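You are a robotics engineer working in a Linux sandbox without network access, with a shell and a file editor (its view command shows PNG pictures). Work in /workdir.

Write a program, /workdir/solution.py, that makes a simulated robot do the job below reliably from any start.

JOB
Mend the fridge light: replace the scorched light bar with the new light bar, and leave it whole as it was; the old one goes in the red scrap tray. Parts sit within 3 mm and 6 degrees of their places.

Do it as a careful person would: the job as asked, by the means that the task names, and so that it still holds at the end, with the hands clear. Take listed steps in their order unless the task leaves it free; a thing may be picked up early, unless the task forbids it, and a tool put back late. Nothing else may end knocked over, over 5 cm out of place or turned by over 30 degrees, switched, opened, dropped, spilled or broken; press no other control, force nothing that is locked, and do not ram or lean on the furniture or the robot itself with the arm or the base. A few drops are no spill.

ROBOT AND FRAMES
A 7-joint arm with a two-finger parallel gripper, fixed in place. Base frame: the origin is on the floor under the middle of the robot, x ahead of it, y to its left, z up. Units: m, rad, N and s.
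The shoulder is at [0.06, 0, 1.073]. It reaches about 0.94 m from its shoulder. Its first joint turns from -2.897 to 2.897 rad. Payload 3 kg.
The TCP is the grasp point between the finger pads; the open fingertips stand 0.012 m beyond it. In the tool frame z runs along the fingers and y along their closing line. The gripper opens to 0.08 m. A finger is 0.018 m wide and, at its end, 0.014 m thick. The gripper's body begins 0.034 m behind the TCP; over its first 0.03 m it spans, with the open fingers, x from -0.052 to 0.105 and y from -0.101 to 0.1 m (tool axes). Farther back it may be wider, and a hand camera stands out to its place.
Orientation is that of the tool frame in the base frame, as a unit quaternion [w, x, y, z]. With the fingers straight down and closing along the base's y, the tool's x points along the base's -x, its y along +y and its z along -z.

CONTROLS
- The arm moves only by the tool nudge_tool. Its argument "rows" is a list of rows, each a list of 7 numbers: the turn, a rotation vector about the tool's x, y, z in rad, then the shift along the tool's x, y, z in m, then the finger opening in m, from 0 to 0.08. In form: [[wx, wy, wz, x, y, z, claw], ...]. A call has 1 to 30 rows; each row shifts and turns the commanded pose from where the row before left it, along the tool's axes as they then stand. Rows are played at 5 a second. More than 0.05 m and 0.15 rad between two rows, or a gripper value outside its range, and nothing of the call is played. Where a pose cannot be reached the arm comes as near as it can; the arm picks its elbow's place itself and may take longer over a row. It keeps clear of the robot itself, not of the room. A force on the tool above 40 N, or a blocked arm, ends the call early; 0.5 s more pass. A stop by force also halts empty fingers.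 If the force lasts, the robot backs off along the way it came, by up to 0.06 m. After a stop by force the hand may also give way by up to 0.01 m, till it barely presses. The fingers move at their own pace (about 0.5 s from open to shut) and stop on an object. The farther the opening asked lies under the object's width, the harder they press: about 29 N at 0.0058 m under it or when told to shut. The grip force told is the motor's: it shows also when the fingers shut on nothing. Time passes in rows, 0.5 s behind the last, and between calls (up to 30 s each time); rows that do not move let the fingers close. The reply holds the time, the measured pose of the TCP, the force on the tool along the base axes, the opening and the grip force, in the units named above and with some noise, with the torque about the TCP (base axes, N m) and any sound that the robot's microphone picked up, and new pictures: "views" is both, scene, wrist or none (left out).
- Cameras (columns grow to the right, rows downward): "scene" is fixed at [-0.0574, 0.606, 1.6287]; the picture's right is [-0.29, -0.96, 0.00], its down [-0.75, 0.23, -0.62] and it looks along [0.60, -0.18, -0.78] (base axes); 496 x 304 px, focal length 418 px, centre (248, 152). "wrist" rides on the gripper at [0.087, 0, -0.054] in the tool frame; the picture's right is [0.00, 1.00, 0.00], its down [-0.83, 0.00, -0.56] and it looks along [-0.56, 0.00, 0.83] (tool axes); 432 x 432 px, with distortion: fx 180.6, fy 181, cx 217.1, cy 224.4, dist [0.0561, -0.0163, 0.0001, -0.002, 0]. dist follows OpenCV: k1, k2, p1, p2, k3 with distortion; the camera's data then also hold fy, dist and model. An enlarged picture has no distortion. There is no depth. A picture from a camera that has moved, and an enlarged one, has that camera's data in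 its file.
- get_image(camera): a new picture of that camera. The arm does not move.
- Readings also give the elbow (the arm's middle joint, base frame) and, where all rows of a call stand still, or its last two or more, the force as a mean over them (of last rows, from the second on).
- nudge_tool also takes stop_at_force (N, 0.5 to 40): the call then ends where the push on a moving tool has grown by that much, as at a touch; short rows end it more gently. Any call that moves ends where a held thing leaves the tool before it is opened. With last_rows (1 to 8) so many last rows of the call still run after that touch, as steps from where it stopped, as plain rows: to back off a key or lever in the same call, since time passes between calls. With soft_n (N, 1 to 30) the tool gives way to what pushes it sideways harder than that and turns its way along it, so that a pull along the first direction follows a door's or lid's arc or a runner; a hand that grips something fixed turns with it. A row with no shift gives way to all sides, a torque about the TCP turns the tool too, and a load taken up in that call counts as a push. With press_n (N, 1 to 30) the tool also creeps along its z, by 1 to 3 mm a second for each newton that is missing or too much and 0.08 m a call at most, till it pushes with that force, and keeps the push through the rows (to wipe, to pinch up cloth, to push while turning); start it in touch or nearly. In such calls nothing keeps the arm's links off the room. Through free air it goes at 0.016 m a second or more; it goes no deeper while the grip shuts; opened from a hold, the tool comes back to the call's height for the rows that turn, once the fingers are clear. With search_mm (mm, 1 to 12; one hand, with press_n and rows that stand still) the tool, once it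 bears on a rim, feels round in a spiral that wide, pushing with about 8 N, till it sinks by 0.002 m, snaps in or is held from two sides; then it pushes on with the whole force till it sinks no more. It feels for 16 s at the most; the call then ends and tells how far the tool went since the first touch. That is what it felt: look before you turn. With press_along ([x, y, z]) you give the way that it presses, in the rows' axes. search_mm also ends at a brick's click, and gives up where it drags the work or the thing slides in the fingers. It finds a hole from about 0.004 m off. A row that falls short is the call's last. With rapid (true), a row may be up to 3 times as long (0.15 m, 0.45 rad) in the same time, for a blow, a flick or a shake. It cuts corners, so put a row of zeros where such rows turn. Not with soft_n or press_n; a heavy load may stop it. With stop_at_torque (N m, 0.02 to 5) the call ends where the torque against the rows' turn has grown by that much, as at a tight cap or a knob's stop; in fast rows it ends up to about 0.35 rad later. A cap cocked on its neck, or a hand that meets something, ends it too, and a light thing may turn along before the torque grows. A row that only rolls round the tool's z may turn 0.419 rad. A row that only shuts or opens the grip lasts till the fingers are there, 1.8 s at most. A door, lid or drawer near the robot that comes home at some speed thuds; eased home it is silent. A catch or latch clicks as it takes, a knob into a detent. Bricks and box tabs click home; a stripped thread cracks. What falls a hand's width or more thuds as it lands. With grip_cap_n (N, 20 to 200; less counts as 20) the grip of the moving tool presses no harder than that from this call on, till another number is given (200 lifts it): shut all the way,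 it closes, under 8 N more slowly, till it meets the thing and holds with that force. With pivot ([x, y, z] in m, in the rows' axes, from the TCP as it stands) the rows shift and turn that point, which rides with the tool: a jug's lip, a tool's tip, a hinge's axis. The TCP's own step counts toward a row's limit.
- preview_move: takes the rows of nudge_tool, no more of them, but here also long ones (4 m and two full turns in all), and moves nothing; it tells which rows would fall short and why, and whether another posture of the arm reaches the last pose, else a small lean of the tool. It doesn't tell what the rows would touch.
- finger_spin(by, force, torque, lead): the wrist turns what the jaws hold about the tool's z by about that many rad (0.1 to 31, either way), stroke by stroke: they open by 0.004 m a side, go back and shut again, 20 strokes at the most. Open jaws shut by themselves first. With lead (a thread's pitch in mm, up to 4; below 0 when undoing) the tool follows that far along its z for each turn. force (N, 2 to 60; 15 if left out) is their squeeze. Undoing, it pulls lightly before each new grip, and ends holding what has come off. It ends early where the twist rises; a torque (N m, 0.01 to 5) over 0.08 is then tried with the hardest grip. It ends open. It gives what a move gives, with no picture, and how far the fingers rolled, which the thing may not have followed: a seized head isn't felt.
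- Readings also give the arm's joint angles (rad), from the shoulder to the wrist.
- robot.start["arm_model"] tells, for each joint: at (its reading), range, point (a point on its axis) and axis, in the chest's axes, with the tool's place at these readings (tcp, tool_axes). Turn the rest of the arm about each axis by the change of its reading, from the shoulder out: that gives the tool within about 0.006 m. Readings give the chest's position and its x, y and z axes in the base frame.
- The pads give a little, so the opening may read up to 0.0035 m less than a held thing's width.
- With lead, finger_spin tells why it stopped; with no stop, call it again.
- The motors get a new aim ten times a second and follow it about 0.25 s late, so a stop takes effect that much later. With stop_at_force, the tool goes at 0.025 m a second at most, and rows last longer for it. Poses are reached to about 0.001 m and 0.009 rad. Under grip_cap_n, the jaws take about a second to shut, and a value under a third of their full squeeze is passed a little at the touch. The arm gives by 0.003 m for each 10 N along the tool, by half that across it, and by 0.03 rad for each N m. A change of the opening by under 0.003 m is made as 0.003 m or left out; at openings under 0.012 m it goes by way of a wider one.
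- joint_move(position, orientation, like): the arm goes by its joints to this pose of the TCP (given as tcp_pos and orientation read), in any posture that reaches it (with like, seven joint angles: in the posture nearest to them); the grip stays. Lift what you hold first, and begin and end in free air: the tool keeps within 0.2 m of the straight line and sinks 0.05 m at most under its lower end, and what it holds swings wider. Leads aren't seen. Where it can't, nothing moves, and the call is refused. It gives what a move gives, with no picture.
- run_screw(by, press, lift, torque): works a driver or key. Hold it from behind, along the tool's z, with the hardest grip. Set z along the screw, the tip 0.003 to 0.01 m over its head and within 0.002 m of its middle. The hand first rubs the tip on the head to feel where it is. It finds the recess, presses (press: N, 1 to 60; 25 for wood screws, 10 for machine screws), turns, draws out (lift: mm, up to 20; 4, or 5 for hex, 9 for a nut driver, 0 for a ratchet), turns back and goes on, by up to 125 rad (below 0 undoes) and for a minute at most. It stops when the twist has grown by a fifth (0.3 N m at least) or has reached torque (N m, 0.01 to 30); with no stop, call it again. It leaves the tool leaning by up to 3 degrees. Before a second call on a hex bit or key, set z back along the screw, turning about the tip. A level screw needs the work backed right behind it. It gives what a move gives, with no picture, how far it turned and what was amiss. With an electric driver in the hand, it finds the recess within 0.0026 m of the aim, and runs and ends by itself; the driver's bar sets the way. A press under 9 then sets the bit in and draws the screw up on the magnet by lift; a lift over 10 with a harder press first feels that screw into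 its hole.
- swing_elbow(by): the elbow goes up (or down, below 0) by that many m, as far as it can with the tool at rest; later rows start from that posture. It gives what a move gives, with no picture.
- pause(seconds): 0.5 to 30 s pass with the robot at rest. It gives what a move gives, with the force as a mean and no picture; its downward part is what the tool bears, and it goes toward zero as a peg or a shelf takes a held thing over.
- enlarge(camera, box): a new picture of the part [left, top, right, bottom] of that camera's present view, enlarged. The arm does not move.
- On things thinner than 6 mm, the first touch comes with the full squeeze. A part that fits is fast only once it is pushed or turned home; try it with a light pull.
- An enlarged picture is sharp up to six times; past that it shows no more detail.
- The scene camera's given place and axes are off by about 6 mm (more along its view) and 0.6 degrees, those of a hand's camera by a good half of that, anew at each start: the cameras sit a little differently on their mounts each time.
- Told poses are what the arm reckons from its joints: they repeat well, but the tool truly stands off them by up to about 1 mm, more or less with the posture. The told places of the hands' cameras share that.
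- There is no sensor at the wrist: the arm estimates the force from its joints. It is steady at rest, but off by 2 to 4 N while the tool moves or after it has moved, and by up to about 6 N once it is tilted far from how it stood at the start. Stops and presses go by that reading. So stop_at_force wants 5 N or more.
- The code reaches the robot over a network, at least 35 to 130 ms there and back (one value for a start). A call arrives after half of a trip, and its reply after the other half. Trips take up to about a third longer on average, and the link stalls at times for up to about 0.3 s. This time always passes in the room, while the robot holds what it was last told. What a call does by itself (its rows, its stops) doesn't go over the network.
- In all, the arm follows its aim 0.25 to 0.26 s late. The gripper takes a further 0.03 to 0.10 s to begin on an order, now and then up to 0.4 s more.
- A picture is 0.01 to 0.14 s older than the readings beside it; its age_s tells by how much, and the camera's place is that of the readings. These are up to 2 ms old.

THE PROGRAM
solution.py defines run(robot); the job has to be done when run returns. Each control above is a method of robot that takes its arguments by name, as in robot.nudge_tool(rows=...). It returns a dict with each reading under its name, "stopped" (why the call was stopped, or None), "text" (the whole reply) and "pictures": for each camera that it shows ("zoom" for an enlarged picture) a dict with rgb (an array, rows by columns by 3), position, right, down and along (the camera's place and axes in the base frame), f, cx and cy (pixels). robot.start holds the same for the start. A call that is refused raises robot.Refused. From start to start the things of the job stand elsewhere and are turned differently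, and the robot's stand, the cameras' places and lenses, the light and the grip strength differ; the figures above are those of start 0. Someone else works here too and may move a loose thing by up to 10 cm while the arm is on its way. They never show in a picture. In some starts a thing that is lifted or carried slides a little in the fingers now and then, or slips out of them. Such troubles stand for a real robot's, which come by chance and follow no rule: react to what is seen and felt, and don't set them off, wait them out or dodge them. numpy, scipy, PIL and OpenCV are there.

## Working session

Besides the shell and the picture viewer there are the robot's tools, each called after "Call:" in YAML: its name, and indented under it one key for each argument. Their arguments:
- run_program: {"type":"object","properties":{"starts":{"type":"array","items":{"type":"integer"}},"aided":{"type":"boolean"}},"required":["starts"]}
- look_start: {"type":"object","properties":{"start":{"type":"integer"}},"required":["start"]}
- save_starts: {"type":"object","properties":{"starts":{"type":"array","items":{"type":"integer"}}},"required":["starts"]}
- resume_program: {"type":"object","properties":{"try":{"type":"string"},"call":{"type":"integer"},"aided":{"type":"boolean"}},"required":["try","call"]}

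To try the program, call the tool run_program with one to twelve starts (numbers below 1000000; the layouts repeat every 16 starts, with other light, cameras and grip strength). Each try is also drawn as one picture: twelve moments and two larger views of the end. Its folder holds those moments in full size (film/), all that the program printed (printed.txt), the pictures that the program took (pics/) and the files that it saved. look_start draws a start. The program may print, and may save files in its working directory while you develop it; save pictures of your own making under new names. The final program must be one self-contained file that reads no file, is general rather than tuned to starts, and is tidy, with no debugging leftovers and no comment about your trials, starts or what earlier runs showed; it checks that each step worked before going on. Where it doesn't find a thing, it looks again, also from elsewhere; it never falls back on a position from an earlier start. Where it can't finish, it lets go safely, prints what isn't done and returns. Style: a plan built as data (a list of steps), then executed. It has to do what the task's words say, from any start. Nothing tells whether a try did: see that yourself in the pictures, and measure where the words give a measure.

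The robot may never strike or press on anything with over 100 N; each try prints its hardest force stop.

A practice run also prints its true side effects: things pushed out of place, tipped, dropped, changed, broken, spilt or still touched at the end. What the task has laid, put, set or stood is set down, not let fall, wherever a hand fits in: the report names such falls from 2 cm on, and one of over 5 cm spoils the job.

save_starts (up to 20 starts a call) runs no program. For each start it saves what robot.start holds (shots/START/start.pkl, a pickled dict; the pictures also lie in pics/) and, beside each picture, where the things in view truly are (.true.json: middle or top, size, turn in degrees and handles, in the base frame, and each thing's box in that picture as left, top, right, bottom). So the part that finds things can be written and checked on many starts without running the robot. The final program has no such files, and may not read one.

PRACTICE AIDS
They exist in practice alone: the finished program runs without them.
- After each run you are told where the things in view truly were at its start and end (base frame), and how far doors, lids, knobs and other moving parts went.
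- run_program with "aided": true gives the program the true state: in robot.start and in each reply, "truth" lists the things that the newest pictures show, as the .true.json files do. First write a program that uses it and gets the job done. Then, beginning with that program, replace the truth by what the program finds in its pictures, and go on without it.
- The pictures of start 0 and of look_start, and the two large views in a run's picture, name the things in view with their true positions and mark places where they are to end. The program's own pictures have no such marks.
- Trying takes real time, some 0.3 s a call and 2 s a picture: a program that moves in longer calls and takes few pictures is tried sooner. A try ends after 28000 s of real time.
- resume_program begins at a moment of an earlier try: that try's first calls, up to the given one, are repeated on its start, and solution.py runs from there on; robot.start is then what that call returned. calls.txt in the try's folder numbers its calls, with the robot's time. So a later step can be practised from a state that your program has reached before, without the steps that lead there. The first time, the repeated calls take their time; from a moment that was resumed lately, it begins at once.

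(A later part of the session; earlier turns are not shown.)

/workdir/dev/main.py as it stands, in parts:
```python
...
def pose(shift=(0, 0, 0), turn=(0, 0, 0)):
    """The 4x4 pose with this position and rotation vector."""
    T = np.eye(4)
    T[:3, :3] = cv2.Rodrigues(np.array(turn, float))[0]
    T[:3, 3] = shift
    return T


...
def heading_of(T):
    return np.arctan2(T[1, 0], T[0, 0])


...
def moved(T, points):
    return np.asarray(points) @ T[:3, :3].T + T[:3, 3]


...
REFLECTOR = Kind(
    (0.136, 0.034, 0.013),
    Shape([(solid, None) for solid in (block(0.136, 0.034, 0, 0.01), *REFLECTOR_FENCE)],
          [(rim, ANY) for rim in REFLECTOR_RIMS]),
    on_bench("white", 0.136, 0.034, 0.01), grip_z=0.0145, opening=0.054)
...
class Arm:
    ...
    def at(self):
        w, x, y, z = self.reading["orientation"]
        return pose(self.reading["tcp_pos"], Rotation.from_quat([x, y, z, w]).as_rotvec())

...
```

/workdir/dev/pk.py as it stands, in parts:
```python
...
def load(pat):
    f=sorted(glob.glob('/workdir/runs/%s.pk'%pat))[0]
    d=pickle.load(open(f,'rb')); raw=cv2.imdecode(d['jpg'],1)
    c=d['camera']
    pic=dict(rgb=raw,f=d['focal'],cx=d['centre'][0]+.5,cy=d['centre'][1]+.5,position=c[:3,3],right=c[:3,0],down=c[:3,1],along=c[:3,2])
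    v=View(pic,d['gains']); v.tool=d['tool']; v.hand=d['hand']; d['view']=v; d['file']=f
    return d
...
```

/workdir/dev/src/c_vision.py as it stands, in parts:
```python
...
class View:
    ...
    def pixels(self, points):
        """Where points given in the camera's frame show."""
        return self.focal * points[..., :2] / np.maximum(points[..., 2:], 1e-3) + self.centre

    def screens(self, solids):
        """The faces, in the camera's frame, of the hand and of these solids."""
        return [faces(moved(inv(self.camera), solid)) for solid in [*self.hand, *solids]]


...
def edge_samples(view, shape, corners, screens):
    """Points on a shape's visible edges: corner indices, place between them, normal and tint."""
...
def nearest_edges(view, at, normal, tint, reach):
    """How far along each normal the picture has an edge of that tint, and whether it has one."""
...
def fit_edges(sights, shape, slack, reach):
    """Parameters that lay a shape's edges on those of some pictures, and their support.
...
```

View /workdir/pics/m1.png

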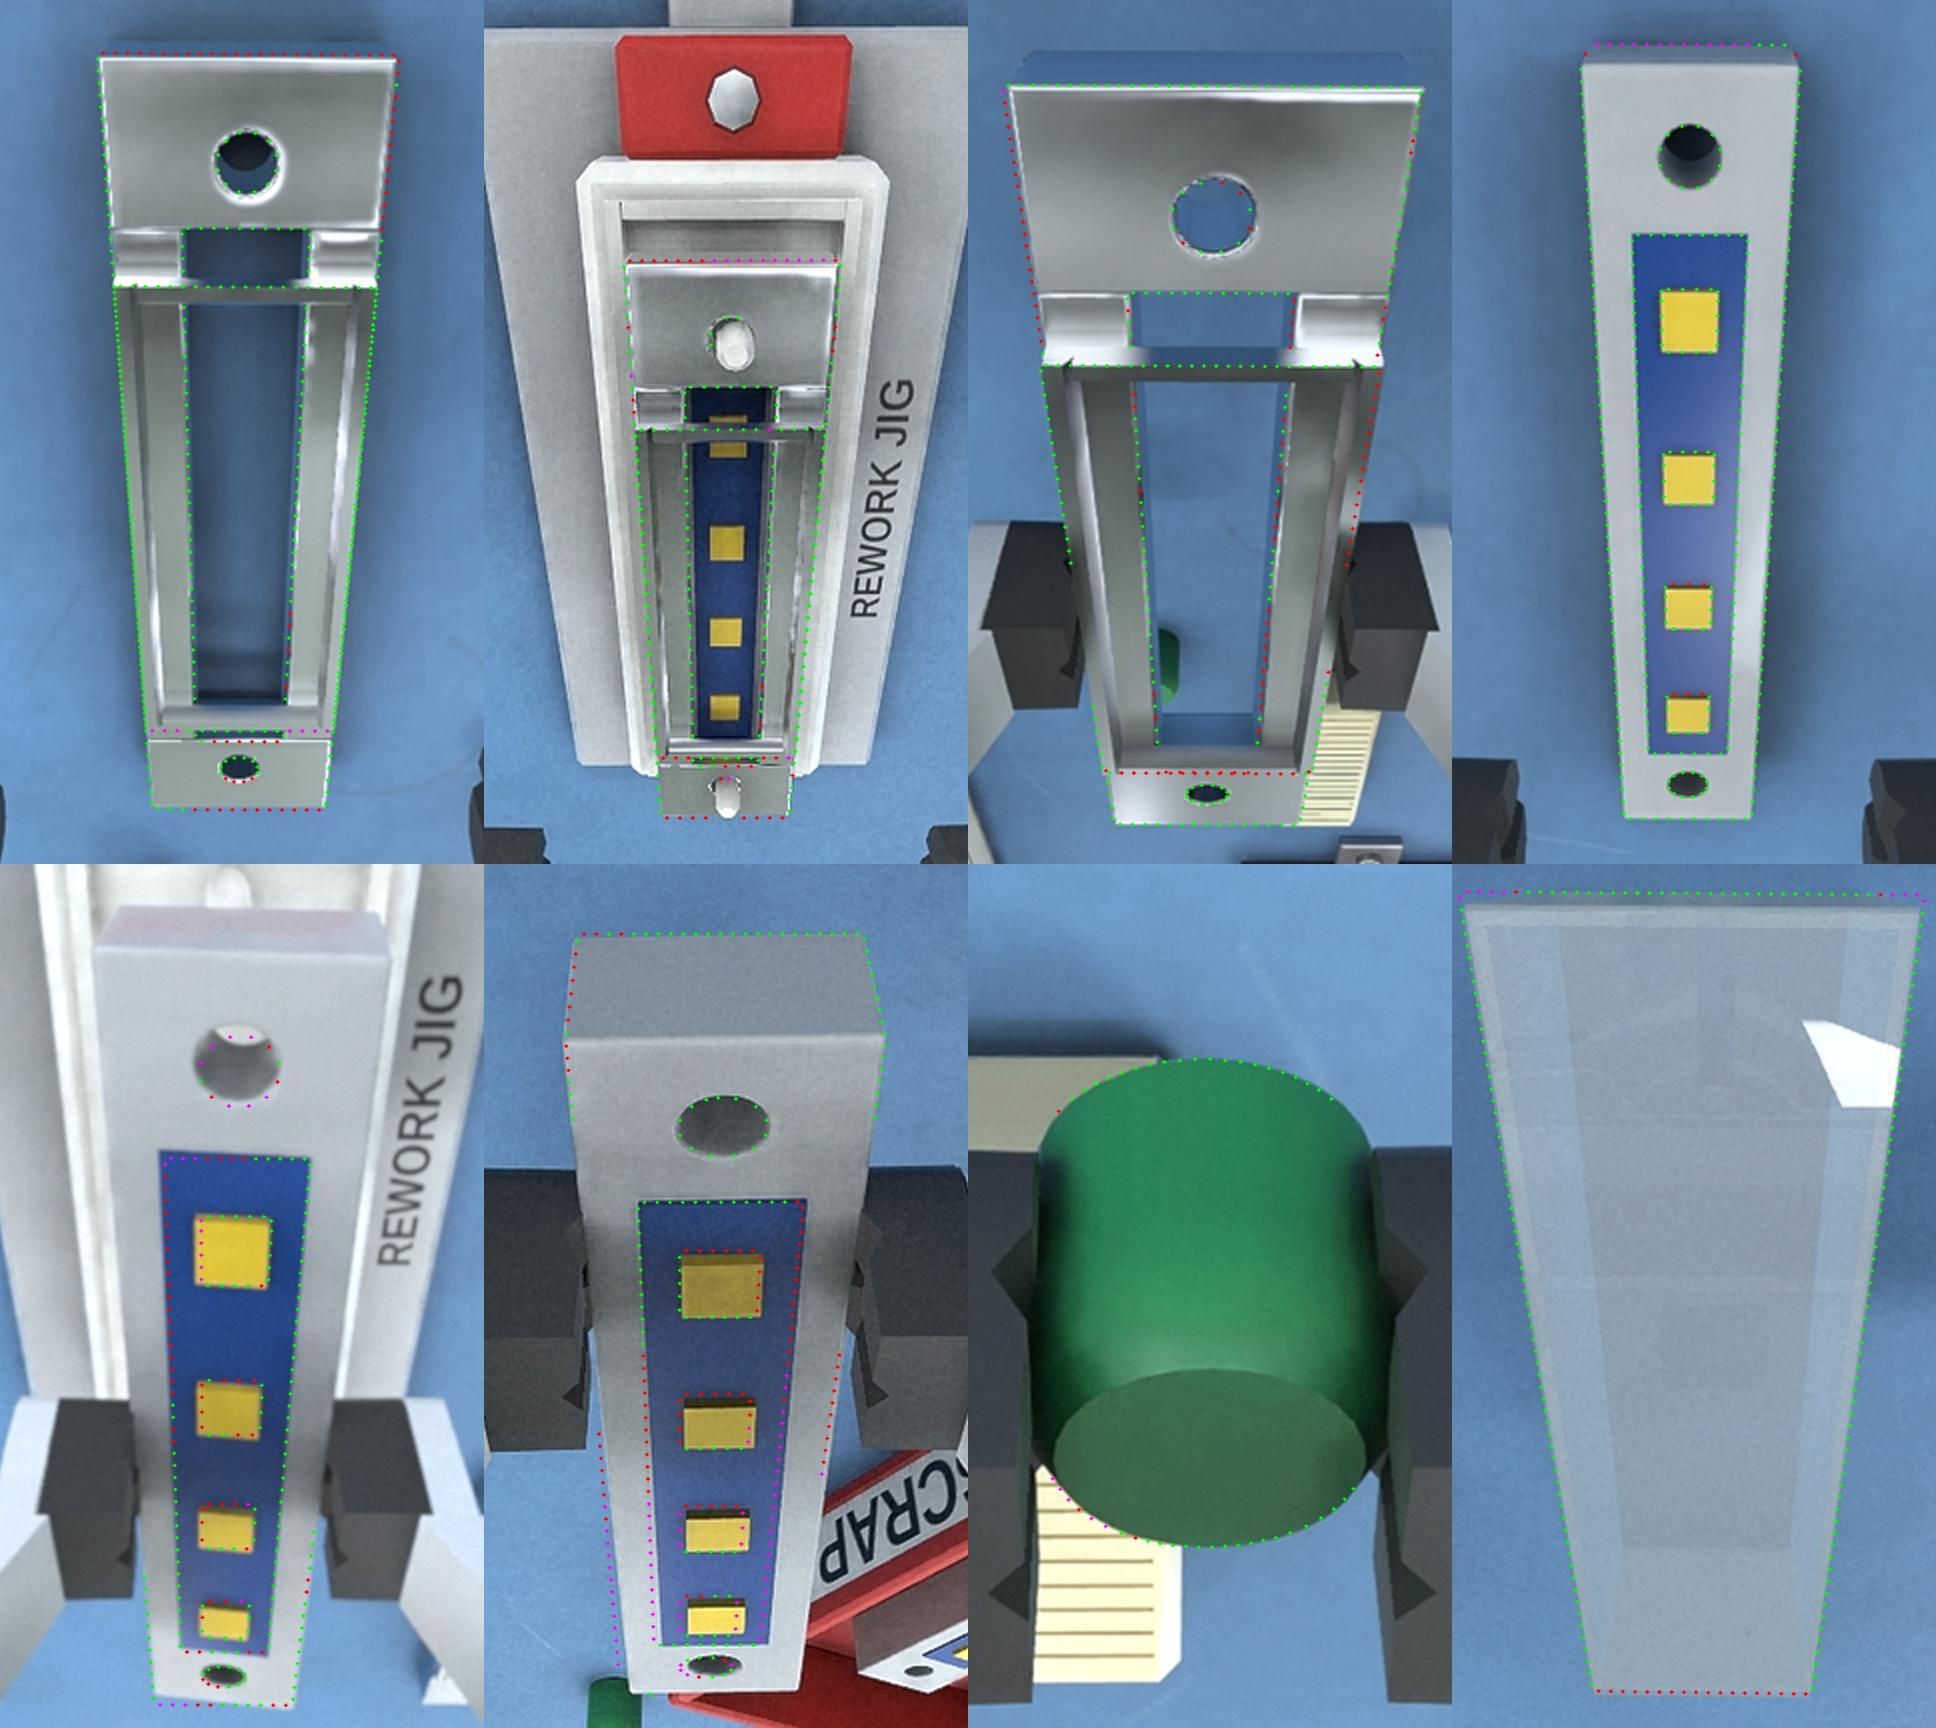

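```bash
cd /workdir && cat > dev/t3.py <<'E'
import sys; sys.path.insert(0,'dev')
from pk import *
# residual statistics per model edge, for the reflector, at poses refitted with pitch and height held
import collections
def stats(name,shape,files,label):
    R=collections.defaultdict(list)
    for f in files:
        d=load(f[5:-3]); v=d['view']; sl=d['slack']; held=sl[4]==.05
        T=d['T'].copy()
        if held:
            g=inv(d['tool'])@d['guess']; t=inv(d['tool'])@T; g[:2,3]=t[:2,3]; g[2,3]=t[2,3]; T=d['tool']@g
        else: T=pose((*T[:2,3],d['jig'][2,3]+(0.046 if T[2,3]>.77 else 0)),(0,0,heading_of(T)))
        Tc=inv(v.camera)@T; sc=v.screens(d['hidden'])
        x,s=fit_edges([(v,sc,lambda x:Tc@pose(x[:3],x[3:]))],shape,(.001,.001,.0003 if held else 2e-5,2e-4,2e-4,.005),.001)
        Tc=Tc@pose(x[:3],x[3:]); c=moved(Tc,shape.corners); i,j,t,n,tint=edge_samples(v,shape,c,sc)
        P=shape.corners[i]+t*(shape.corners[j]-shape.corners[i]); at=v.pixels(moved(Tc,P))
        off,found=nearest_edges(v,at,n,tint,4); near=moved(inv(Tc),np.zeros(3))[0]>0
        for k in range(len(i)):
            key,dirn=label(P[k],shape.corners[j[k]]-shape.corners[i[k]],near)
            sl_=((v.pixels(moved(Tc,P[k]+1e-4*dirn))-at[k])@n[k])/0.1
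            R[key,'G' if held else 'S' if T[2,3]>.77 else 'L'].append(off[k]/sl_ if found[k] else np.nan)
    for k,a in sorted(R.items()):
        a=np.array(a); print(k,len(a),'nan %.2f'%np.isnan(a).mean(),np.nanpercentile(a,[15,50,85]).round(2))
def label(p,e,near):
    s=1 if near else -1
    if norm(p[:2]-(np.sign(p[0])*.056,0))<.0045: return 'hole'+('N' if p[0]*s>0 else 'F'),np.r_[(p[:2]-(np.sign(p[0])*.056,0))/norm(p[:2]-(np.sign(p[0])*.056,0)),0]
    if abs(e[0])>abs(e[1]): return 'y%.1f'%(abs(p[1])*1e3),np.array([0,np.sign(p[1]),0])
    return 'x%+.1f'%(p[0]*s*1e3),np.array([np.sign(p[0]),0,0])
stats('R',REFLECTOR.shape,sorted(glob.glob('runs/012*/fit/*REFL*.pk')),label)
E
python3 dev/t3.py
```

```text
('holeF', 'G') 192 nan 0.00 [-0.76 -0.29  0.03]
('holeF', 'L') 192 nan 0.00 [-0.5  -0.24  0.01]
('holeF', 'S') 49 nan 0.00 [-1.58 -0.35  0.17]
('holeN', 'G') 192 nan 0.00 [-0.05  0.11  0.34]
('holeN', 'L') 192 nan 0.00 [-0.    0.09  0.2 ]
('holeN', 'S') 36 nan 0.00 [-1.12 -0.86 -0.05]
('x+41.5', 'G') 452 nan 0.08 [-0.03  0.02  0.1 ]
('x+41.5', 'L') 339 nan 0.04 [0.01 0.09 0.18]
('x+41.5', 'S') 241 nan 0.01 [-0.01  0.06  0.25]
('x+48.0', 'G') 220 nan 0.02 [0.11 0.17 0.27]
('x+48.0', 'L') 160 nan 0.00 [0.02 0.08 0.18]
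('x+48.0', 'S') 112 nan 0.00 [-0.05  0.02  0.09]
('x+68.0', 'G') 561 nan 0.00 [-0.05 -0.01  0.01]
('x+68.0', 'L') 393 nan 0.00 [-0.15 -0.06 -0.01]
('x+68.0', 'S') 278 nan 0.00 [-0.58 -0.31 -0.06]
('x-41.5', 'G') 272 nan 0.09 [-1.54 -1.   -0.39]
('x-41.5', 'L') 240 nan 0.13 [-1.34 -1.15  1.15]
('x-41.5', 'S') 176 nan 0.03 [-1.04 -0.68  0.58]
('x-48.0', 'G') 120 nan 0.00 [-1.76 -0.76 -0.3 ]
('x-48.0', 'L') 112 nan 0.00 [-0.44 -0.22  0.19]
('x-48.0', 'S') 80 nan 0.00 [-0.44 -0.25 -0.06]
('x-68.0', 'G') 240 nan 0.00 [0.22 0.82 1.2 ]
('x-68.0', 'L') 224 nan 0.00 [-0.35  0.07  0.51]
('x-68.0', 'S') 128 nan 0.00 [-0.46  0.01  0.32]
('y16.5', 'G') 775 nan 0.03 [0.05 0.17 0.34]
('y16.5', 'L') 1158 nan 0.00 [0.06 0.16 0.32]
('y16.5', 'S') 872 nan 0.00 [-0.1   0.07  1.01]
('y16.9', 'G') 1130 nan 0.00 [-0.37 -0.08  0.44]
('y16.9', 'L') 1984 nan 0.00 [-0.13  0.12  0.34]
('y16.9', 'S') 1492 nan 0.01 [-0.52  0.07  0.82]
('y8.0', 'G') 1111 nan 0.00 [-0.11  0.15  0.51]
('y8.0', 'L') 1211 nan 0.00 [-0.03  0.15  0.37]
('y8.0', 'S') 914 nan 0.00 [-0.96 -0.11  0.38]
```

```bash
cd /workdir && ls && ls dev dev/src && cat dev/mk.sh && cat dev/src/a_head.py dev/src/b_models.py
```

```text
dev
pics
runs
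shots
solution.py
start0
dev:
base.py
cal1.py
cal2.py
cal3.py
cal4.py
cal5.pk
dims.py
ed.py
ev.py
lg.py
lg.sh
main.py
maps.py
mk.sh
mont.py
off1.py
off2.py
pk.py
src
t1.py
t2.py
t3.py
vis0.py

dev/src:
a_head.py
b_models.py
c_vision.py
d_arm.py
e_job.py
x_settle.py
z_debug.py
#!/bin/bash
cd /workdir/dev/src
cat a_head.py b_models.py c_vision.py d_arm.py e_job.py > ../main.py
if [ "$1" = final ]; then cp ../main.py /workdir/solution.py; else cat ../main.py z_debug.py $1 > /workdir/solution.py; fi
cd /workdir && python3 -c "import solution" && wc -l dev/main.py
"""Mend the fridge light: strip it, scrap the scorched bar and rebuild it round the new one."""
import itertools
from dataclasses import dataclass, replace

import cv2
import numpy as np
from numpy.linalg import inv, norm
from scipy.spatial import ConvexHull
from scipy.spatial.transform import Rotation

# What is to be done, how, and with what. The light is rebuilt in the leaflet's order.
PLAN = [
    ("find the light, the tray and the new bar", "survey"),
    ("take the cover off", "move", "cover", "bench"),
    ("take the diffuser out", "move", "diffuser", "bench"),
    ("pull the first clip", "move", "first clip", "bench"),
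    ("pull the second clip", "move", "second clip", "bench"),
    ("lift the reflector off", "move", "reflector", "bench"),
    ("lay the scorched bar in the scrap tray", "move", "scorched bar", "tray"),
    ("set the new bar on the pins", "move", "new bar", "seat"),
    ("put the reflector back", "move", "reflector", "seat"),
    ("push the second clip home", "move", "second clip", "seat"),
    ("push the first clip home", "move", "first clip", "seat"),
    ("put the diffuser back", "move", "diffuser", "seat"),
    ("snap the cover on", "move", "cover", "seat"),
]


class Setback(Exception):
    """Something did not go as meant; the step can look again and retry."""


class Stuck(Exception):
    """The job cannot be finished."""


# ---------------------------------------------------------------- poses and solids

def pose(shift=(0, 0, 0), turn=(0, 0, 0)):
    """The 4x4 pose with this position and rotation vector."""
    T = np.eye(4)
    T[:3, :3] = cv2.Rodrigues(np.array(turn, float))[0]
    T[:3, 3] = shift
    return T


def shift_of(T):
    return T[:3, 3]


def turn_of(T):
    return Rotation.from_matrix(T[:3, :3]).as_rotvec()


def heading_of(T):
    return np.arctan2(T[1, 0], T[0, 0])


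def raised(T, height):
    return pose((0, 0, height)) @ T


def moved(T, points):
    return np.asarray(points) @ T[:3, :3].T + T[:3, 3]


def grid(*axes):
    return np.array(list(itertools.product(*axes)), float)


def span(low, high, step):
    return np.linspace(low, high, int(np.ceil((high - low) / step)) + 1)


def ring(radius, z, x=0.0, corners=24):
    angle = np.arange(corners) * 2 * np.pi / corners
    return np.c_[x + radius * np.cos(angle), radius * np.sin(angle), np.full(corners, z)]


def rect(length, width, z, x=0.0, y=0.0):
    return np.array([(x + i * length / 2, y + j * width / 2, z)
                     for i, j in ((1, 1), (-1, 1), (-1, -1), (1, -1))])


def block(length, width, bottom, top, x=0.0, bevel=0.0):
    """The corners of a box, with all its edges bevelled if asked."""
    if not bevel:
        return np.vstack([rect(length, width, z, x) for z in (bottom, top)])
    short, slim = length - 2 * bevel, width - 2 * bevel
    return np.vstack([block(short, slim, bottom, top, x),
                      block(length, slim, bottom + bevel, top - bevel, x),
                      block(short, width, bottom + bevel, top - bevel, x)])


def faces(points):
    """The planes (outward normal, offset) that bound the points' convex hull."""
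    return np.unique(ConvexHull(points).equations.round(9), axis=0)


DOWN = pose(turn=(np.pi, 0, 0))  # from an upright thing's axes to those of the tool over it


# ---------------------------------------------------------------- the things and the hand

# How a colour changes across an edge, outside to inside: weights of R, G, B and |R - B|.
PALE, WARM, RED = (0, 0, 0, -1), (1, 0, -1, 0), (1, -1, 0, 0)
GREEN, BLUE, CREAM = (-0.5, 1, -0.5, 0), (-1, 0, 1, 0), (1, 0, -0.85, 0)
DARK, ANY = (-0.33, -0.33, -0.33, 0), (0, 0, 0, 0)

# Surface colours, whatever their brightness: blueness, greenness and how far they may be off.
HUES = {"bench": (0.29, 0, 0.14), "white": (0, 0, 0.14), "haze": (0.08, 0, 0.11),
        "red": (-0.48, -0.29, 0.3), "green": (0.2, 0.33, 0.2), "cream": (-0.12, 0.04, 0.11)}


class Shape:
    """Convex solids, seen by their outlines, and flat marks on them, each with its edge tint."""

    def __init__(self, solids, marks=()):
        pieces = [*solids, *marks]
        self.corners = np.vstack([points for points, _ in pieces])
        ends = np.cumsum([len(points) for points, _ in pieces])
        spans = [(np.arange(end - len(points), end), tint)
                 for (points, tint), end in zip(pieces, ends)]
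        self.solids, self.marks = spans[:len(solids)], spans[len(solids):]


@dataclass(eq=False)
class Kind:
    """A sort of thing. Its frame lies in the middle of its underside, with x along it."""
    size: tuple            # length, width, height
    shape: Shape
    sketch: list           # its look from above: (hue, outline), painted in this order
    bulk: list = None      # the solids to keep clear of, if not just its box
    grip_z: float = 0.0    # height of the TCP over its underside in a plain grasp
    opening: float = 0.0   # finger opening to take it with
    snaps: bool = False    # a push fit

    def __post_init__(self):
        length, width, height = self.size
        self.box = block(length, width, 0, height)
        self.bulk = self.bulk or [self.box]
        self.bounds = [faces(solid) for solid in self.bulk]
        self.skin = grid(span(-length / 2, length / 2, 0.012),
                         span(-width / 2, width / 2, 0.012), (0, height))


def on_bench(hue, length, width, z):
    """The sketch of a plain thing, seen at about the height z, with bench all round it."""
    off = 0.009 + 0.6 * z
    return [(hue, rect(length, width, z)),
            *[("bench", rect(length, 0.012, z, y=side * (width / 2 + off))) for side in (1, -1)],
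            *[("bench", rect(0.012, width, z, x=side * (length / 2 + off))) for side in (1, -1)]]


def light_bar(leds):
    solids = [(block(0.132, 0.024, 0, 0.012), PALE),
              *[(block(0.008, 0.007, 0.0123, 0.0137, x), WARM) for x in leds]]
    marks = [(rect(0.094, 0.014, 0.0124), BLUE),
             *[(ring(0.0037, 0.012, x, 12), DARK) for x in PINS]]
    return Kind((0.132, 0.024, 0.012), Shape(solids, marks),
                on_bench("white", 0.132, 0.024, 0.008), grip_z=0.0168, opening=0.038)


PINS, PIN_TOP = (0.056, -0.056), 0.064
NEW_BAR = light_bar(leds=(-0.036, -0.012, 0.012, 0.036))
SCORCHED_BAR = light_bar(leds=(-0.036, 0.036))
REFLECTOR_FENCE = [*[block(0.003, 0.033, 0.01, 0.013, x) for x in (-0.04, 0.04)],
                   *[block(0.083, 0.003, 0.01, 0.013) + (0, y, 0) for y in (-0.015, 0.015)]]
REFLECTOR_RIMS = [rect(0.136, 0.0338, 0.01), rect(0.096, 0.016, 0.01), rect(0.083, 0.033, 0.013),
                  *[ring(0.0037, 0.01, x, 12) for x in PINS]]
REFLECTOR = Kind(
    (0.136, 0.034, 0.013),
    Shape([(solid, None) for solid in (block(0.136, 0.034, 0, 0.01), *REFLECTOR_FENCE)],
          [(rim, ANY) for rim in REFLECTOR_RIMS]),
    on_bench("white", 0.136, 0.034, 0.01), grip_z=0.0145, opening=0.054)
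CLIP = Kind(
    (0.016, 0.016, 0.0146),
    Shape([(np.vstack([ring(0.008, 0), ring(0.008, 0.0125), ring(0.0066, 0.0146)]), GREEN)]),
    on_bench("green", 0.015, 0.015, 0.008), grip_z=0.015, opening=0.036, snaps=True)
DIFFUSER = Kind(
    (0.076, 0.026, 0.013), Shape([(block(0.0764, 0.0262, 0, 0.0133, bevel=0.002), CREAM)]),
    on_bench("cream", 0.076, 0.026, 0.008), grip_z=0.017, opening=0.046)
COVER = Kind(
    (0.1545, 0.0503, 0.042),
    Shape([(block(0.1545, 0.0503, 0.0405, 0.0415), PALE)]),
    on_bench("haze", 0.16, 0.056, 0.03), grip_z=0.032, opening=0.074, snaps=True)
TRAY = Kind(
    (0.18, 0.11, 0.024), Shape([(block(0.18, 0.11, 0, 0.024), RED)]),
    on_bench("red", 0.18, 0.11, 0.018),
    bulk=[block(0.006, 0.11, 0, 0.024, x) for x in (-0.087, 0.087)]
    + [block(0.18, 0.006, 0, 0.024) + (0, y, 0) for y in (-0.052, 0.052)])
TRAY_FLOOR = (0.168, 0.098, 0.004)
JIG_SOLIDS = [(block(0.2, 0.1, 0, 0.0125, bevel=0.002), PALE), (block(0.244, 0.024, 0, 0.004), PALE),
              (block(0.164, 0.06, 0.012, 0.034), None),
              *[(block(0.018, 0.04, 0.0125, 0.028, x, 0.0015), RED) for x in (-0.089, 0.089)]]
JIG = Kind(
    (0.244, 0.1, 0.076), Shape(JIG_SOLIDS), on_bench("white", 0.2, 0.1, 0.02),
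    bulk=[block(0.2, 0.1, 0, 0.0125), block(0.244, 0.024, 0, 0.007),
          block(0.196, 0.04, 0, 0.028), block(0.164, 0.06, 0, 0.036),
          *[block(0.005, 0.005, 0, PIN_TOP, x) for x in PINS]])
COVERED_JIG = replace(JIG, shape=Shape([*JIG_SOLIDS, (block(0.1545, 0.0503, 0.034, 0.0757), PALE)]))
# The leaflet's frame lies in its front edge, from which it leans back over its foot.
LEAFLET_RUNGS = [rect(0.42, 0.002, z, y=0.001 + 0.553 * z) for z in (0, 0.08, 0.265)]
LEAFLET = Kind(
    (0.42, 0.2, 0.265),
    Shape([(np.vstack(LEAFLET_RUNGS[:2]), PALE), (np.vstack(LEAFLET_RUNGS[1:]), None),
           (block(0.42, 0.19, 0, 0.002) + (0, 0.105, 0), PALE)]),
    [("white", rect(0.4, 0.03, 0, y=0.022)),
     *[("bench", rect(0.1, 0.02, 0, x, -0.016)) for x in (-0.15, -0.05, 0.05, 0.15)],
     *[("bench", rect(0.03, 0.03, 0, x)) for x in (-0.235, 0.235)]],
    bulk=[np.vstack([*LEAFLET_RUNGS, rect(0.42, 0.002, 0, y=0.2)])])

# The light's parts from the bottom up, and their seats in the jig's frame.
SEATS = {
    "scorched bar": (SCORCHED_BAR, (0, 0, 0.034)),
    "new bar": (NEW_BAR, (0, 0, 0.034)),
    "reflector": (REFLECTOR, (0, 0, 0.046)),
    "first clip": (CLIP, (PINS[0], 0, 0.056)),
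    "second clip": (CLIP, (PINS[1], 0, 0.056)),
    "diffuser": (DIFFUSER, (0, 0, 0.056)),
    "cover": (COVER, (0, 0, 0.034)),
}

FINGERTIP = 0.0126  # how far the fingers stand beyond the TCP
WIDE_OPEN = 0.08
HAND_BODY = np.vstack(
    [grid(span(-0.035, 0.035, 0.014), span(-0.101, 0.101, 0.014), [-0.034]),
     grid(span(-0.052, 0.105, 0.014), span(-0.05, 0.05, 0.014), [-0.034]),
     grid((-0.035, 0.035), (-0.101, 0.101), (-0.06, -0.09)),
     grid((-0.052, 0.11), (-0.05, 0.05), (-0.06, -0.09))]
    + [ring(0.065, z, corners=10) for z in (-0.12, -0.17, -0.22, -0.27)])


def fingers(opening):
    """The solids of both fingers in the tool's frame: for each its tip and its shank."""
    tip = grid((-0.009, 0.009), (0, 0.014), (-0.006, FINGERTIP))
    shank = np.vstack([grid((-0.01, 0.01), (0.004, 0.015), [-0.006]),
                       grid((-0.011, 0.011), (0.006, 0.028), [-0.034])])
    return [(solid + (0, opening / 2, 0)) * (1, side, 1)
            for solid in (tip, shank) for side in (1, -1)]


def hand_points(opening):
    """Points all over the hand, in the tool's frame."""
    tips = grid(span(-0.009, 0.009, 0.005), opening / 2 + span(0, 0.014, 0.005), [FINGERTIP])
    return np.vstack([tips, tips * (1, -1, 1), *fingers(opening), HAND_BODY])
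```

```bash
cd /workdir && cat dev/src/c_vision.py dev/src/d_arm.py
```

```text
# ---------------------------------------------------------------- seeing

def camera_pose(picture):
    axes = np.array([picture[axis] for axis in ("right", "down", "along")]).T
    return pose(picture["position"], Rotation.from_matrix(axes).as_rotvec())


def hues_of(rgb):
    r, g, b = np.moveaxis(rgb + 4.0, -1, 0)
    return (b - r) / (b + r), (2 * g - r - b) / (2 * g + r + b)


def white_balance(rgb):
    """Channel gains that give the bench, the picture's one large blue area, its own hue."""
    smooth = cv2.blur(rgb.astype(np.float32), (5, 5))
    blueness = hues_of(smooth)[0]
    bench = np.median(smooth[abs(blueness - np.percentile(blueness, 92)) < 0.05], axis=0)
    gains = np.array([1 - HUES["bench"][0], 1, 1 + HUES["bench"][0]]) / (bench + 4)
    return (gains * (160 + 4)).astype(np.float32)


class View:
    """A picture without distortion, its camera's pose, and the solids that hide parts of it."""

    def __init__(self, picture, gains, correction=np.eye(4)):
        self.rgb = picture["rgb"].astype(np.float32) * gains
        self.size = np.array(self.rgb.shape[1::-1])
        self.focal = picture["f"]
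        self.centre = np.array([picture["cx"], picture["cy"]]) - 0.5
        self.camera = camera_pose(picture) @ correction
        self.tool = None
        self.hand = []
        smooth = cv2.GaussianBlur(self.rgb, (0, 0), 0.8)
        self.channels = np.dstack([smooth, abs(smooth[..., 0] - smooth[..., 2])])

    def pixels(self, points):
        """Where points given in the camera's frame show."""
        return self.focal * points[..., :2] / np.maximum(points[..., 2:], 1e-3) + self.centre

    def screens(self, solids):
        """The faces, in the camera's frame, of the hand and of these solids."""
        return [faces(moved(inv(self.camera), solid)) for solid in [*self.hand, *solids]]


class Chart:
    """A view laid out flat, as seen from straight above, on the level through a middle point."""

    def __init__(self, view, middle, half, cell=0.0025):
        self.origin, self.cell = np.array(middle) - (half, half, 0), cell
        x, y = np.meshgrid(*[np.arange(0, 2 * half, cell)] * 2)
        points = moved(inv(view.camera), self.origin + np.dstack([x, y, 0 * x]))
        at = view.pixels(points).astype(np.float32)
        shown = np.ones(view.rgb.shape[:2], np.uint8)
        for solid in view.hand:
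            outline = view.pixels(moved(inv(view.camera), solid)).clip(-9999, 9999)
            cv2.fillConvexPoly(shown, cv2.convexHull(outline.astype(np.int32)), 0)
        shown = cv2.erode(shown, np.ones((5, 5), np.uint8))
        self.seen = cv2.remap(shown, at, None, cv2.INTER_NEAREST) > 0
        self.hues = hues_of(cv2.remap(view.channels[..., :3], at, None, cv2.INTER_LINEAR))

    def likeness(self, hue, unseen=0.4):
        blueness, greenness, spread = HUES[hue]
        off = np.hypot(self.hues[0] - blueness, self.hues[1] - greenness) / spread
        return np.where(self.seen, np.exp(-off ** 2), unseen).astype(np.float32)

    def cells(self, points):
        """Rows and columns of these points, kept within the chart."""
        index = np.round((points - self.origin)[..., :2] / self.cell).astype(int)
        index = index.clip(0, len(self.seen) - 1)
        return index[..., 1], index[..., 0]

    def matches(self, sketch, turns, count=4):
        """The (score, x, y, heading) of the places that look most like the sketch."""
        maps = {hue: self.likeness(hue) for hue, _ in sketch}
        half = int(max(norm(outline[:, :2], axis=1).max() for _, outline in sketch) / self.cell) + 1
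        peaks = []
        for turn in turns:
            layers = np.full((2 * half + 1,) * 2, -1, np.int32)
            for k, (_, outline) in enumerate(sketch):
                corners = moved(pose(turn=(0, 0, turn)), outline)[:, :2] / self.cell + half
                cv2.fillConvexPoly(layers, np.round(corners * 16).astype(np.int32), k, shift=4)
            score = 1.0
            for k, (hue, _) in enumerate(sketch):
                kernel = (layers == k).astype(np.float32)
                share = cv2.filter2D(maps[hue], -1, kernel / kernel.sum(),
                                     borderType=cv2.BORDER_CONSTANT).clip(0)
                score = score * (np.sqrt(share) if hue == "bench" else share ** 2)
            for _ in range(count):
                _, best, _, cell = cv2.minMaxLoc(score)
                peaks.append((best, *(self.origin[:2] + self.cell * np.array(cell)), turn))
                cv2.circle(score, cell, half * 2 // 3, 0, -1)
        found = []
        for score, x, y, turn in sorted(peaks, reverse=True):
            if all(np.hypot(x - u, y - v) > 0.6 * half * self.cell or abs(np.sin(turn - other)) > 0.5
                   for _, u, v, other in found):
                found.append((score, x, y, turn))
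        return found[:count]


def ray_hits(planes, points, margin):
    """Whether the lines of sight through the points meet a solid, and whether before them."""
    along, gap = points @ planes[:, :3].T, margin - planes[:, 3]
    depth = gap / np.where(abs(along) < 1e-12, 1e-12, along)
    near = np.where(along < 0, depth, 0).max(1)
    meets = near < np.where(along >= 0, depth, np.inf).min(1)
    return meets, meets & (near < 1)


def edge_samples(view, shape, corners, screens):
    """Points on a shape's visible edges: corner indices, place between them, normal and tint."""
    pixels = view.pixels(corners)
    hulls = [faces(corners[index]) for index, _ in shape.solids]
    loops = [(index[ConvexHull(pixels[index], qhull_options="QJ").vertices], tint, k)
             for k, (index, tint) in enumerate(shape.solids) if tint]
    for index, tint in shape.marks:
        x, y = pixels[index].T
        if x @ np.roll(y, -1) < y @ np.roll(x, -1):
            loops.append((index[::-1], tint, None))
    found = [np.zeros((0, 9))]
    for first, tint, own in loops:
        second = np.roll(first, -1)
        length = norm(pixels[second] - pixels[first], axis=1)
        count = np.clip(length // 6, length > 1.5, 80).astype(int)
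        t = np.concatenate([(np.arange(n) + 0.5) / max(n, 1) for n in count])
        i, j = np.repeat(first, count), np.repeat(second, count)
        t = t * corners[i, 2] / (t * corners[i, 2] + (1 - t) * corners[j, 2])
        points = corners[i] + t[:, None] * (corners[j] - corners[i])
        side = pixels[j] - pixels[i]
        normal = side[:, ::-1] * (1, -1) / norm(side, axis=1, keepdims=True)
        at = view.pixels(points)
        keep = ((at > 3) & (at < view.size - 4)).all(1) & (points[:, 2] > 0.01)
        nearby = [(planes, -0.0003) for k, planes in enumerate(hulls) if k != own]
        for planes, margin in nearby + [(planes, 0.001) for planes in screens]:
            if tint is PALE and own is not None:  # a pale outline shows only against the bench
                keep &= ~ray_hits(planes, points, 0.0007)[0]
            else:
                keep &= ~ray_hits(planes, points, margin)[1]
        found.append(np.c_[i, j, t, normal, np.tile(tint, (len(t), 1))][keep])
    found = np.vstack(found)
    return *found[:, :2].T.astype(int), found[:, 2:3], found[:, 3:5], found[:, 5:]


def nearest_edges(view, at, normal, tint, reach):
    """How far along each normal the picture has an edge of that tint, and whether it has one."""
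    offsets = np.arange(-np.ceil(reach) - 2, np.ceil(reach) + 2.1, 0.5)
    profile = 0
    for aside in (-2, 0, 2):
        line = (at + aside * normal[:, ::-1] * (-1, 1))[:, None] + offsets[:, None] * normal[:, None]
        profile = profile + cv2.remap(view.channels, line.astype(np.float32), None,
                                      cv2.INTER_LINEAR, borderMode=cv2.BORDER_REPLICATE) / 3
    step = profile[:, :-4] - profile[:, 4:]
    gain = np.where(tint.any(1)[:, None], np.einsum("nsc,nc->ns", step, tint),
                    norm(step[..., :3], axis=2) / 2)
    before, here, after, offsets = gain[:, :-2], gain[:, 1:-1], gain[:, 2:], offsets[3:-3]
    peaks = np.where((here >= before) & (here > after), here, 0)
    k = (peaks * np.exp(-0.7 * (offsets / reach) ** 2)).argmax(1)
    pick = np.arange(len(k)), k
    bend = np.minimum(before[pick] - 2 * here[pick] + after[pick], -1e-6)
    between = np.clip((before[pick] - after[pick]) / bend, -1, 1) / 4
    return offsets[k] + between, peaks[pick] > 7


def fit_edges(sights, shape, slack, reach):
    """Parameters that lay a shape's edges on those of some pictures, and their support.

    A sight is a view, its screens, and the shape's pose in its camera for given parameters.
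    Slack is how far each parameter may stray from zero, reach how far off an edge may be.
    Support is the share of the edges that agree, for the parameter that is least borne out.
    """
    slack = np.array(slack, float)
    x = np.zeros(len(slack))
    while True:
        columns = []
        for view, screens, place in sights:
            corners = moved(place(x), shape.corners)
            i, j, t, normal, tint = edge_samples(view, shape, corners, screens)
            if len(i) < 12:
                return x, 0.0
            points = shape.corners[i] + t * (shape.corners[j] - shape.corners[i])
            at = view.pixels(moved(place(x), points))
            slope = [((view.pixels(moved(place(x + 1e-6 * e), points)) - at) * normal).sum(1) / 1e-6
                     for e in np.eye(len(x))]
            scale = view.focal / np.median(corners[i, 2])
            window = max(2.0, reach * scale)
            columns.append((np.array(slope).T, *nearest_edges(view, at, normal, tint, window),
                            np.full(len(i), window), np.full(len(i), max(1.3, 0.0003 * scale))))
        slope, offset, found, window, near = map(np.concatenate, zip(*columns))
        change = np.zeros(len(x))
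        for softness in (0.6, 0.4, 0.25, 0.25):
            miss = (offset - slope @ change) / (softness * window)
            weight = found / (1 + miss ** 2) ** 2 / np.maximum(1, window / 3) ** 2
            change = np.linalg.solve(slope.T @ (slope * weight[:, None]) + np.diag(slack ** -2),
                                     slope.T @ (weight * offset) - x / slack ** 2)
        x = x + change
        if reach < 0.0006:
            agree, say = found & (abs(offset - slope @ change) < near), slope ** 2 + 1e-9
            return x, (agree @ say / say.sum(0)).min()
        reach *= 0.65


def fit_pose(view, kind, guesses, slack, reach, hidden_by=()):
    """The pose near one of the guesses at which a thing shows best in a view, and how well."""
    screens, fits = view.screens(hidden_by), []
    for guess in np.reshape(guesses, (-1, 4, 4)):
        start = inv(view.camera) @ guess
        x, support = fit_edges([(view, screens, lambda x: start @ pose(x[:3], x[3:]))],
                               kind.shape, slack, reach)
        fits.append((guess @ pose(x[:3], x[3:]), support))
        if support > 0.95:
            break
    return max(fits, key=lambda fit: fit[1])


class Eye:
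    """The camera on the hand."""

    def __init__(self, robot, arm):
        self.robot, self.arm = robot, arm
        self.lens = robot.start["pictures"]["wrist"]
        self.mount = inv(arm.at) @ camera_pose(self.lens)
        self.correction = np.eye(4)
        self.gains = None

    def shoot(self, points=None):
        """A new view, enlarged round the points if any are given."""
        size = len(self.lens["rgb"])
        box = [0, 0, size, size]
        if points is not None:
            local = moved(inv(self.arm.at @ self.mount @ self.correction), points)
            at = self.lens["f"] * local[:, :2] / np.maximum(local[:, 2:], 0.01)
            at = (at + (self.lens["cx"], self.lens["cy"])).clip(0, size)
            half = int(np.clip(np.ptp(at, axis=0).max() / 2 + 10, size / 12, size / 2))
            x, y = ((at.min(0) + at.max(0)) / 2).clip(half, size - half).astype(int).tolist()
            box = [x - half, y - half, x + half, y + half]
        picture = self.robot.enlarge(camera="wrist", box=box)["pictures"]["zoom"]
        if self.gains is None:
            self.gains = white_balance(picture["rgb"])
        view = View(picture, self.gains, self.correction)
        view.tool = camera_pose(picture) @ inv(self.mount)
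        palm = block(0.026, 0.2, -0.06, -0.034)
        view.hand = [moved(view.tool, solid) for solid in (*fingers(self.arm.width), palm)]
        return view


# ---------------------------------------------------------------- moving

class Arm:
    """Turns paths of tool poses into rows, and knows roughly what the arm can reach."""

    GRIP_FORCE = 40
    WRIST_DEPTH, WRIST_OFFSET, FULL_STRETCH = 0.207, 0.088, 0.719

    def __init__(self, robot):
        self.robot, self.reading = robot, robot.start
        self.aim, self.claw = self.at, WIDE_OPEN
        model = robot.start["arm_model"]
        self.shoulder = np.add(robot.start["chest position"], model["point"][0])
        self.roll_range = model["range"][-1]

    @property
    def at(self):
        w, x, y, z = self.reading["orientation"]
        return pose(self.reading["tcp_pos"], Rotation.from_quat([x, y, z, w]).as_rotvec())

    @property
    def width(self):
        return self.reading["width"]

    def polar(self, point):
        """A point's distance from the arm's axis, and its bearing."""
        x, y = (point - self.shoulder)[:2]
        return np.hypot(x, y), np.arctan2(y, x)

    def posture(self, T):
        """How far the arm stretches for a tool pose, and the angle of its last joint there."""
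        wrist = shift_of(T) - self.WRIST_DEPTH * T[:3, 2] - self.shoulder
        x, y, z = wrist @ T[:3, :3]
        low = np.mean(self.roll_range) - np.pi
        roll = (np.arctan2(y, -x) - low) % (2 * np.pi) + low
        return np.hypot(np.hypot(x, y) - self.WRIST_OFFSET, z), roll

    def reaches(self, T, spare=0.0):
        stretch, roll = self.posture(T)
        low, high = self.roll_range
        return (stretch < self.FULL_STRETCH - spare and low + 0.1 < roll < high - 0.1
                and self.polar(shift_of(T))[0] > 0.33)

    def waypoints(self, path, step=0.04):
        """Poses a row apart along a path, turning the way that keeps the wrist off its stop."""
        def split(T):
            heading = heading_of(T)
            wanted = self.polar(shift_of(T))[1] + np.pi - self.posture(T)[1]
            heading += 2 * np.pi * np.round((wanted - heading) / (2 * np.pi))
            return heading, pose(turn=turn_of(pose(turn=(0, 0, -heading)) @ T))

        poses = []
        for start, end in zip([self.aim, *path], path):
            (heading, lean), (end_heading, end_lean) = split(start), split(end)
            shift, swing = shift_of(end) - shift_of(start), end_heading - heading
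            tilt = turn_of(inv(lean) @ end_lean)
            rows = int(np.ceil(max(norm(shift) / step, (abs(swing) + norm(tilt)) / 0.13, 1)))
            poses += poses[-1:]
            poses += [pose(shift_of(start) + t * shift, (0, 0, heading + t * swing))
                      @ lean @ pose(turn=t * tilt) for t in np.arange(1, rows + 1) / rows]
        return poses

    def play(self, poses, **options):
        """Send poses as rows and keep track of the commanded pose; False if the arm stopped."""
        for first in range(0, len(poses), 30):
            batch = [self.aim, *poses[first:first + 30]]
            steps = [inv(a) @ b for a, b in zip(batch, batch[1:])]
            rows = [[*turn_of(step).tolist(), *shift_of(step).tolist(), float(self.claw)]
                    for step in steps]
            self.reading = self.robot.nudge_tool(rows=rows, grip_cap_n=self.GRIP_FORCE, **options)
            if self.reading["stopped"]:
                nearest = min(batch, key=lambda T: norm(shift_of(T - self.at)))
                self.aim = raised(nearest, self.at[2, 3] - nearest[2, 3])
                return False
            self.aim = batch[-1]
            if "out of reach" in self.reading["text"]:
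                self.aim = self.at
        return True

    def follow(self, *path, step=0.04, **options):
        return self.play(self.waypoints(path, step), **options)

    def feel_towards(self, T, step=0.002):
        """Move slowly to a pose; True if something is touched on the way."""
        return not self.follow(T, step=step, stop_at_force=6)

    def set_fingers(self, opening, rows=2):
        self.claw = opening
        self.play([self.aim] * rows)

    def glide(self, *path, step=0.04):
        """Follow a path through free air, and there learn how far the commanded pose has drifted."""
        if not self.follow(*path, step=step):
            raise Setback("the arm was stopped on its way")
        drift = inv(self.aim) @ self.at
        shift, turn = shift_of(drift), turn_of(drift)
        self.aim = self.aim @ pose(shift * (1 if norm(shift) > 0.0015 else 0.35),
                                   turn * (1 if norm(turn) > 0.012 else 0.2))

    def press(self, force):
        """Push along the fingers with this force; True if something is heard to snap."""
        self.play([self.aim] * 6, press_n=force)
        self.aim = raised(self.aim, self.at[2, 3] - self.aim[2, 3])
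        return "snap" in self.reading["text"]
```

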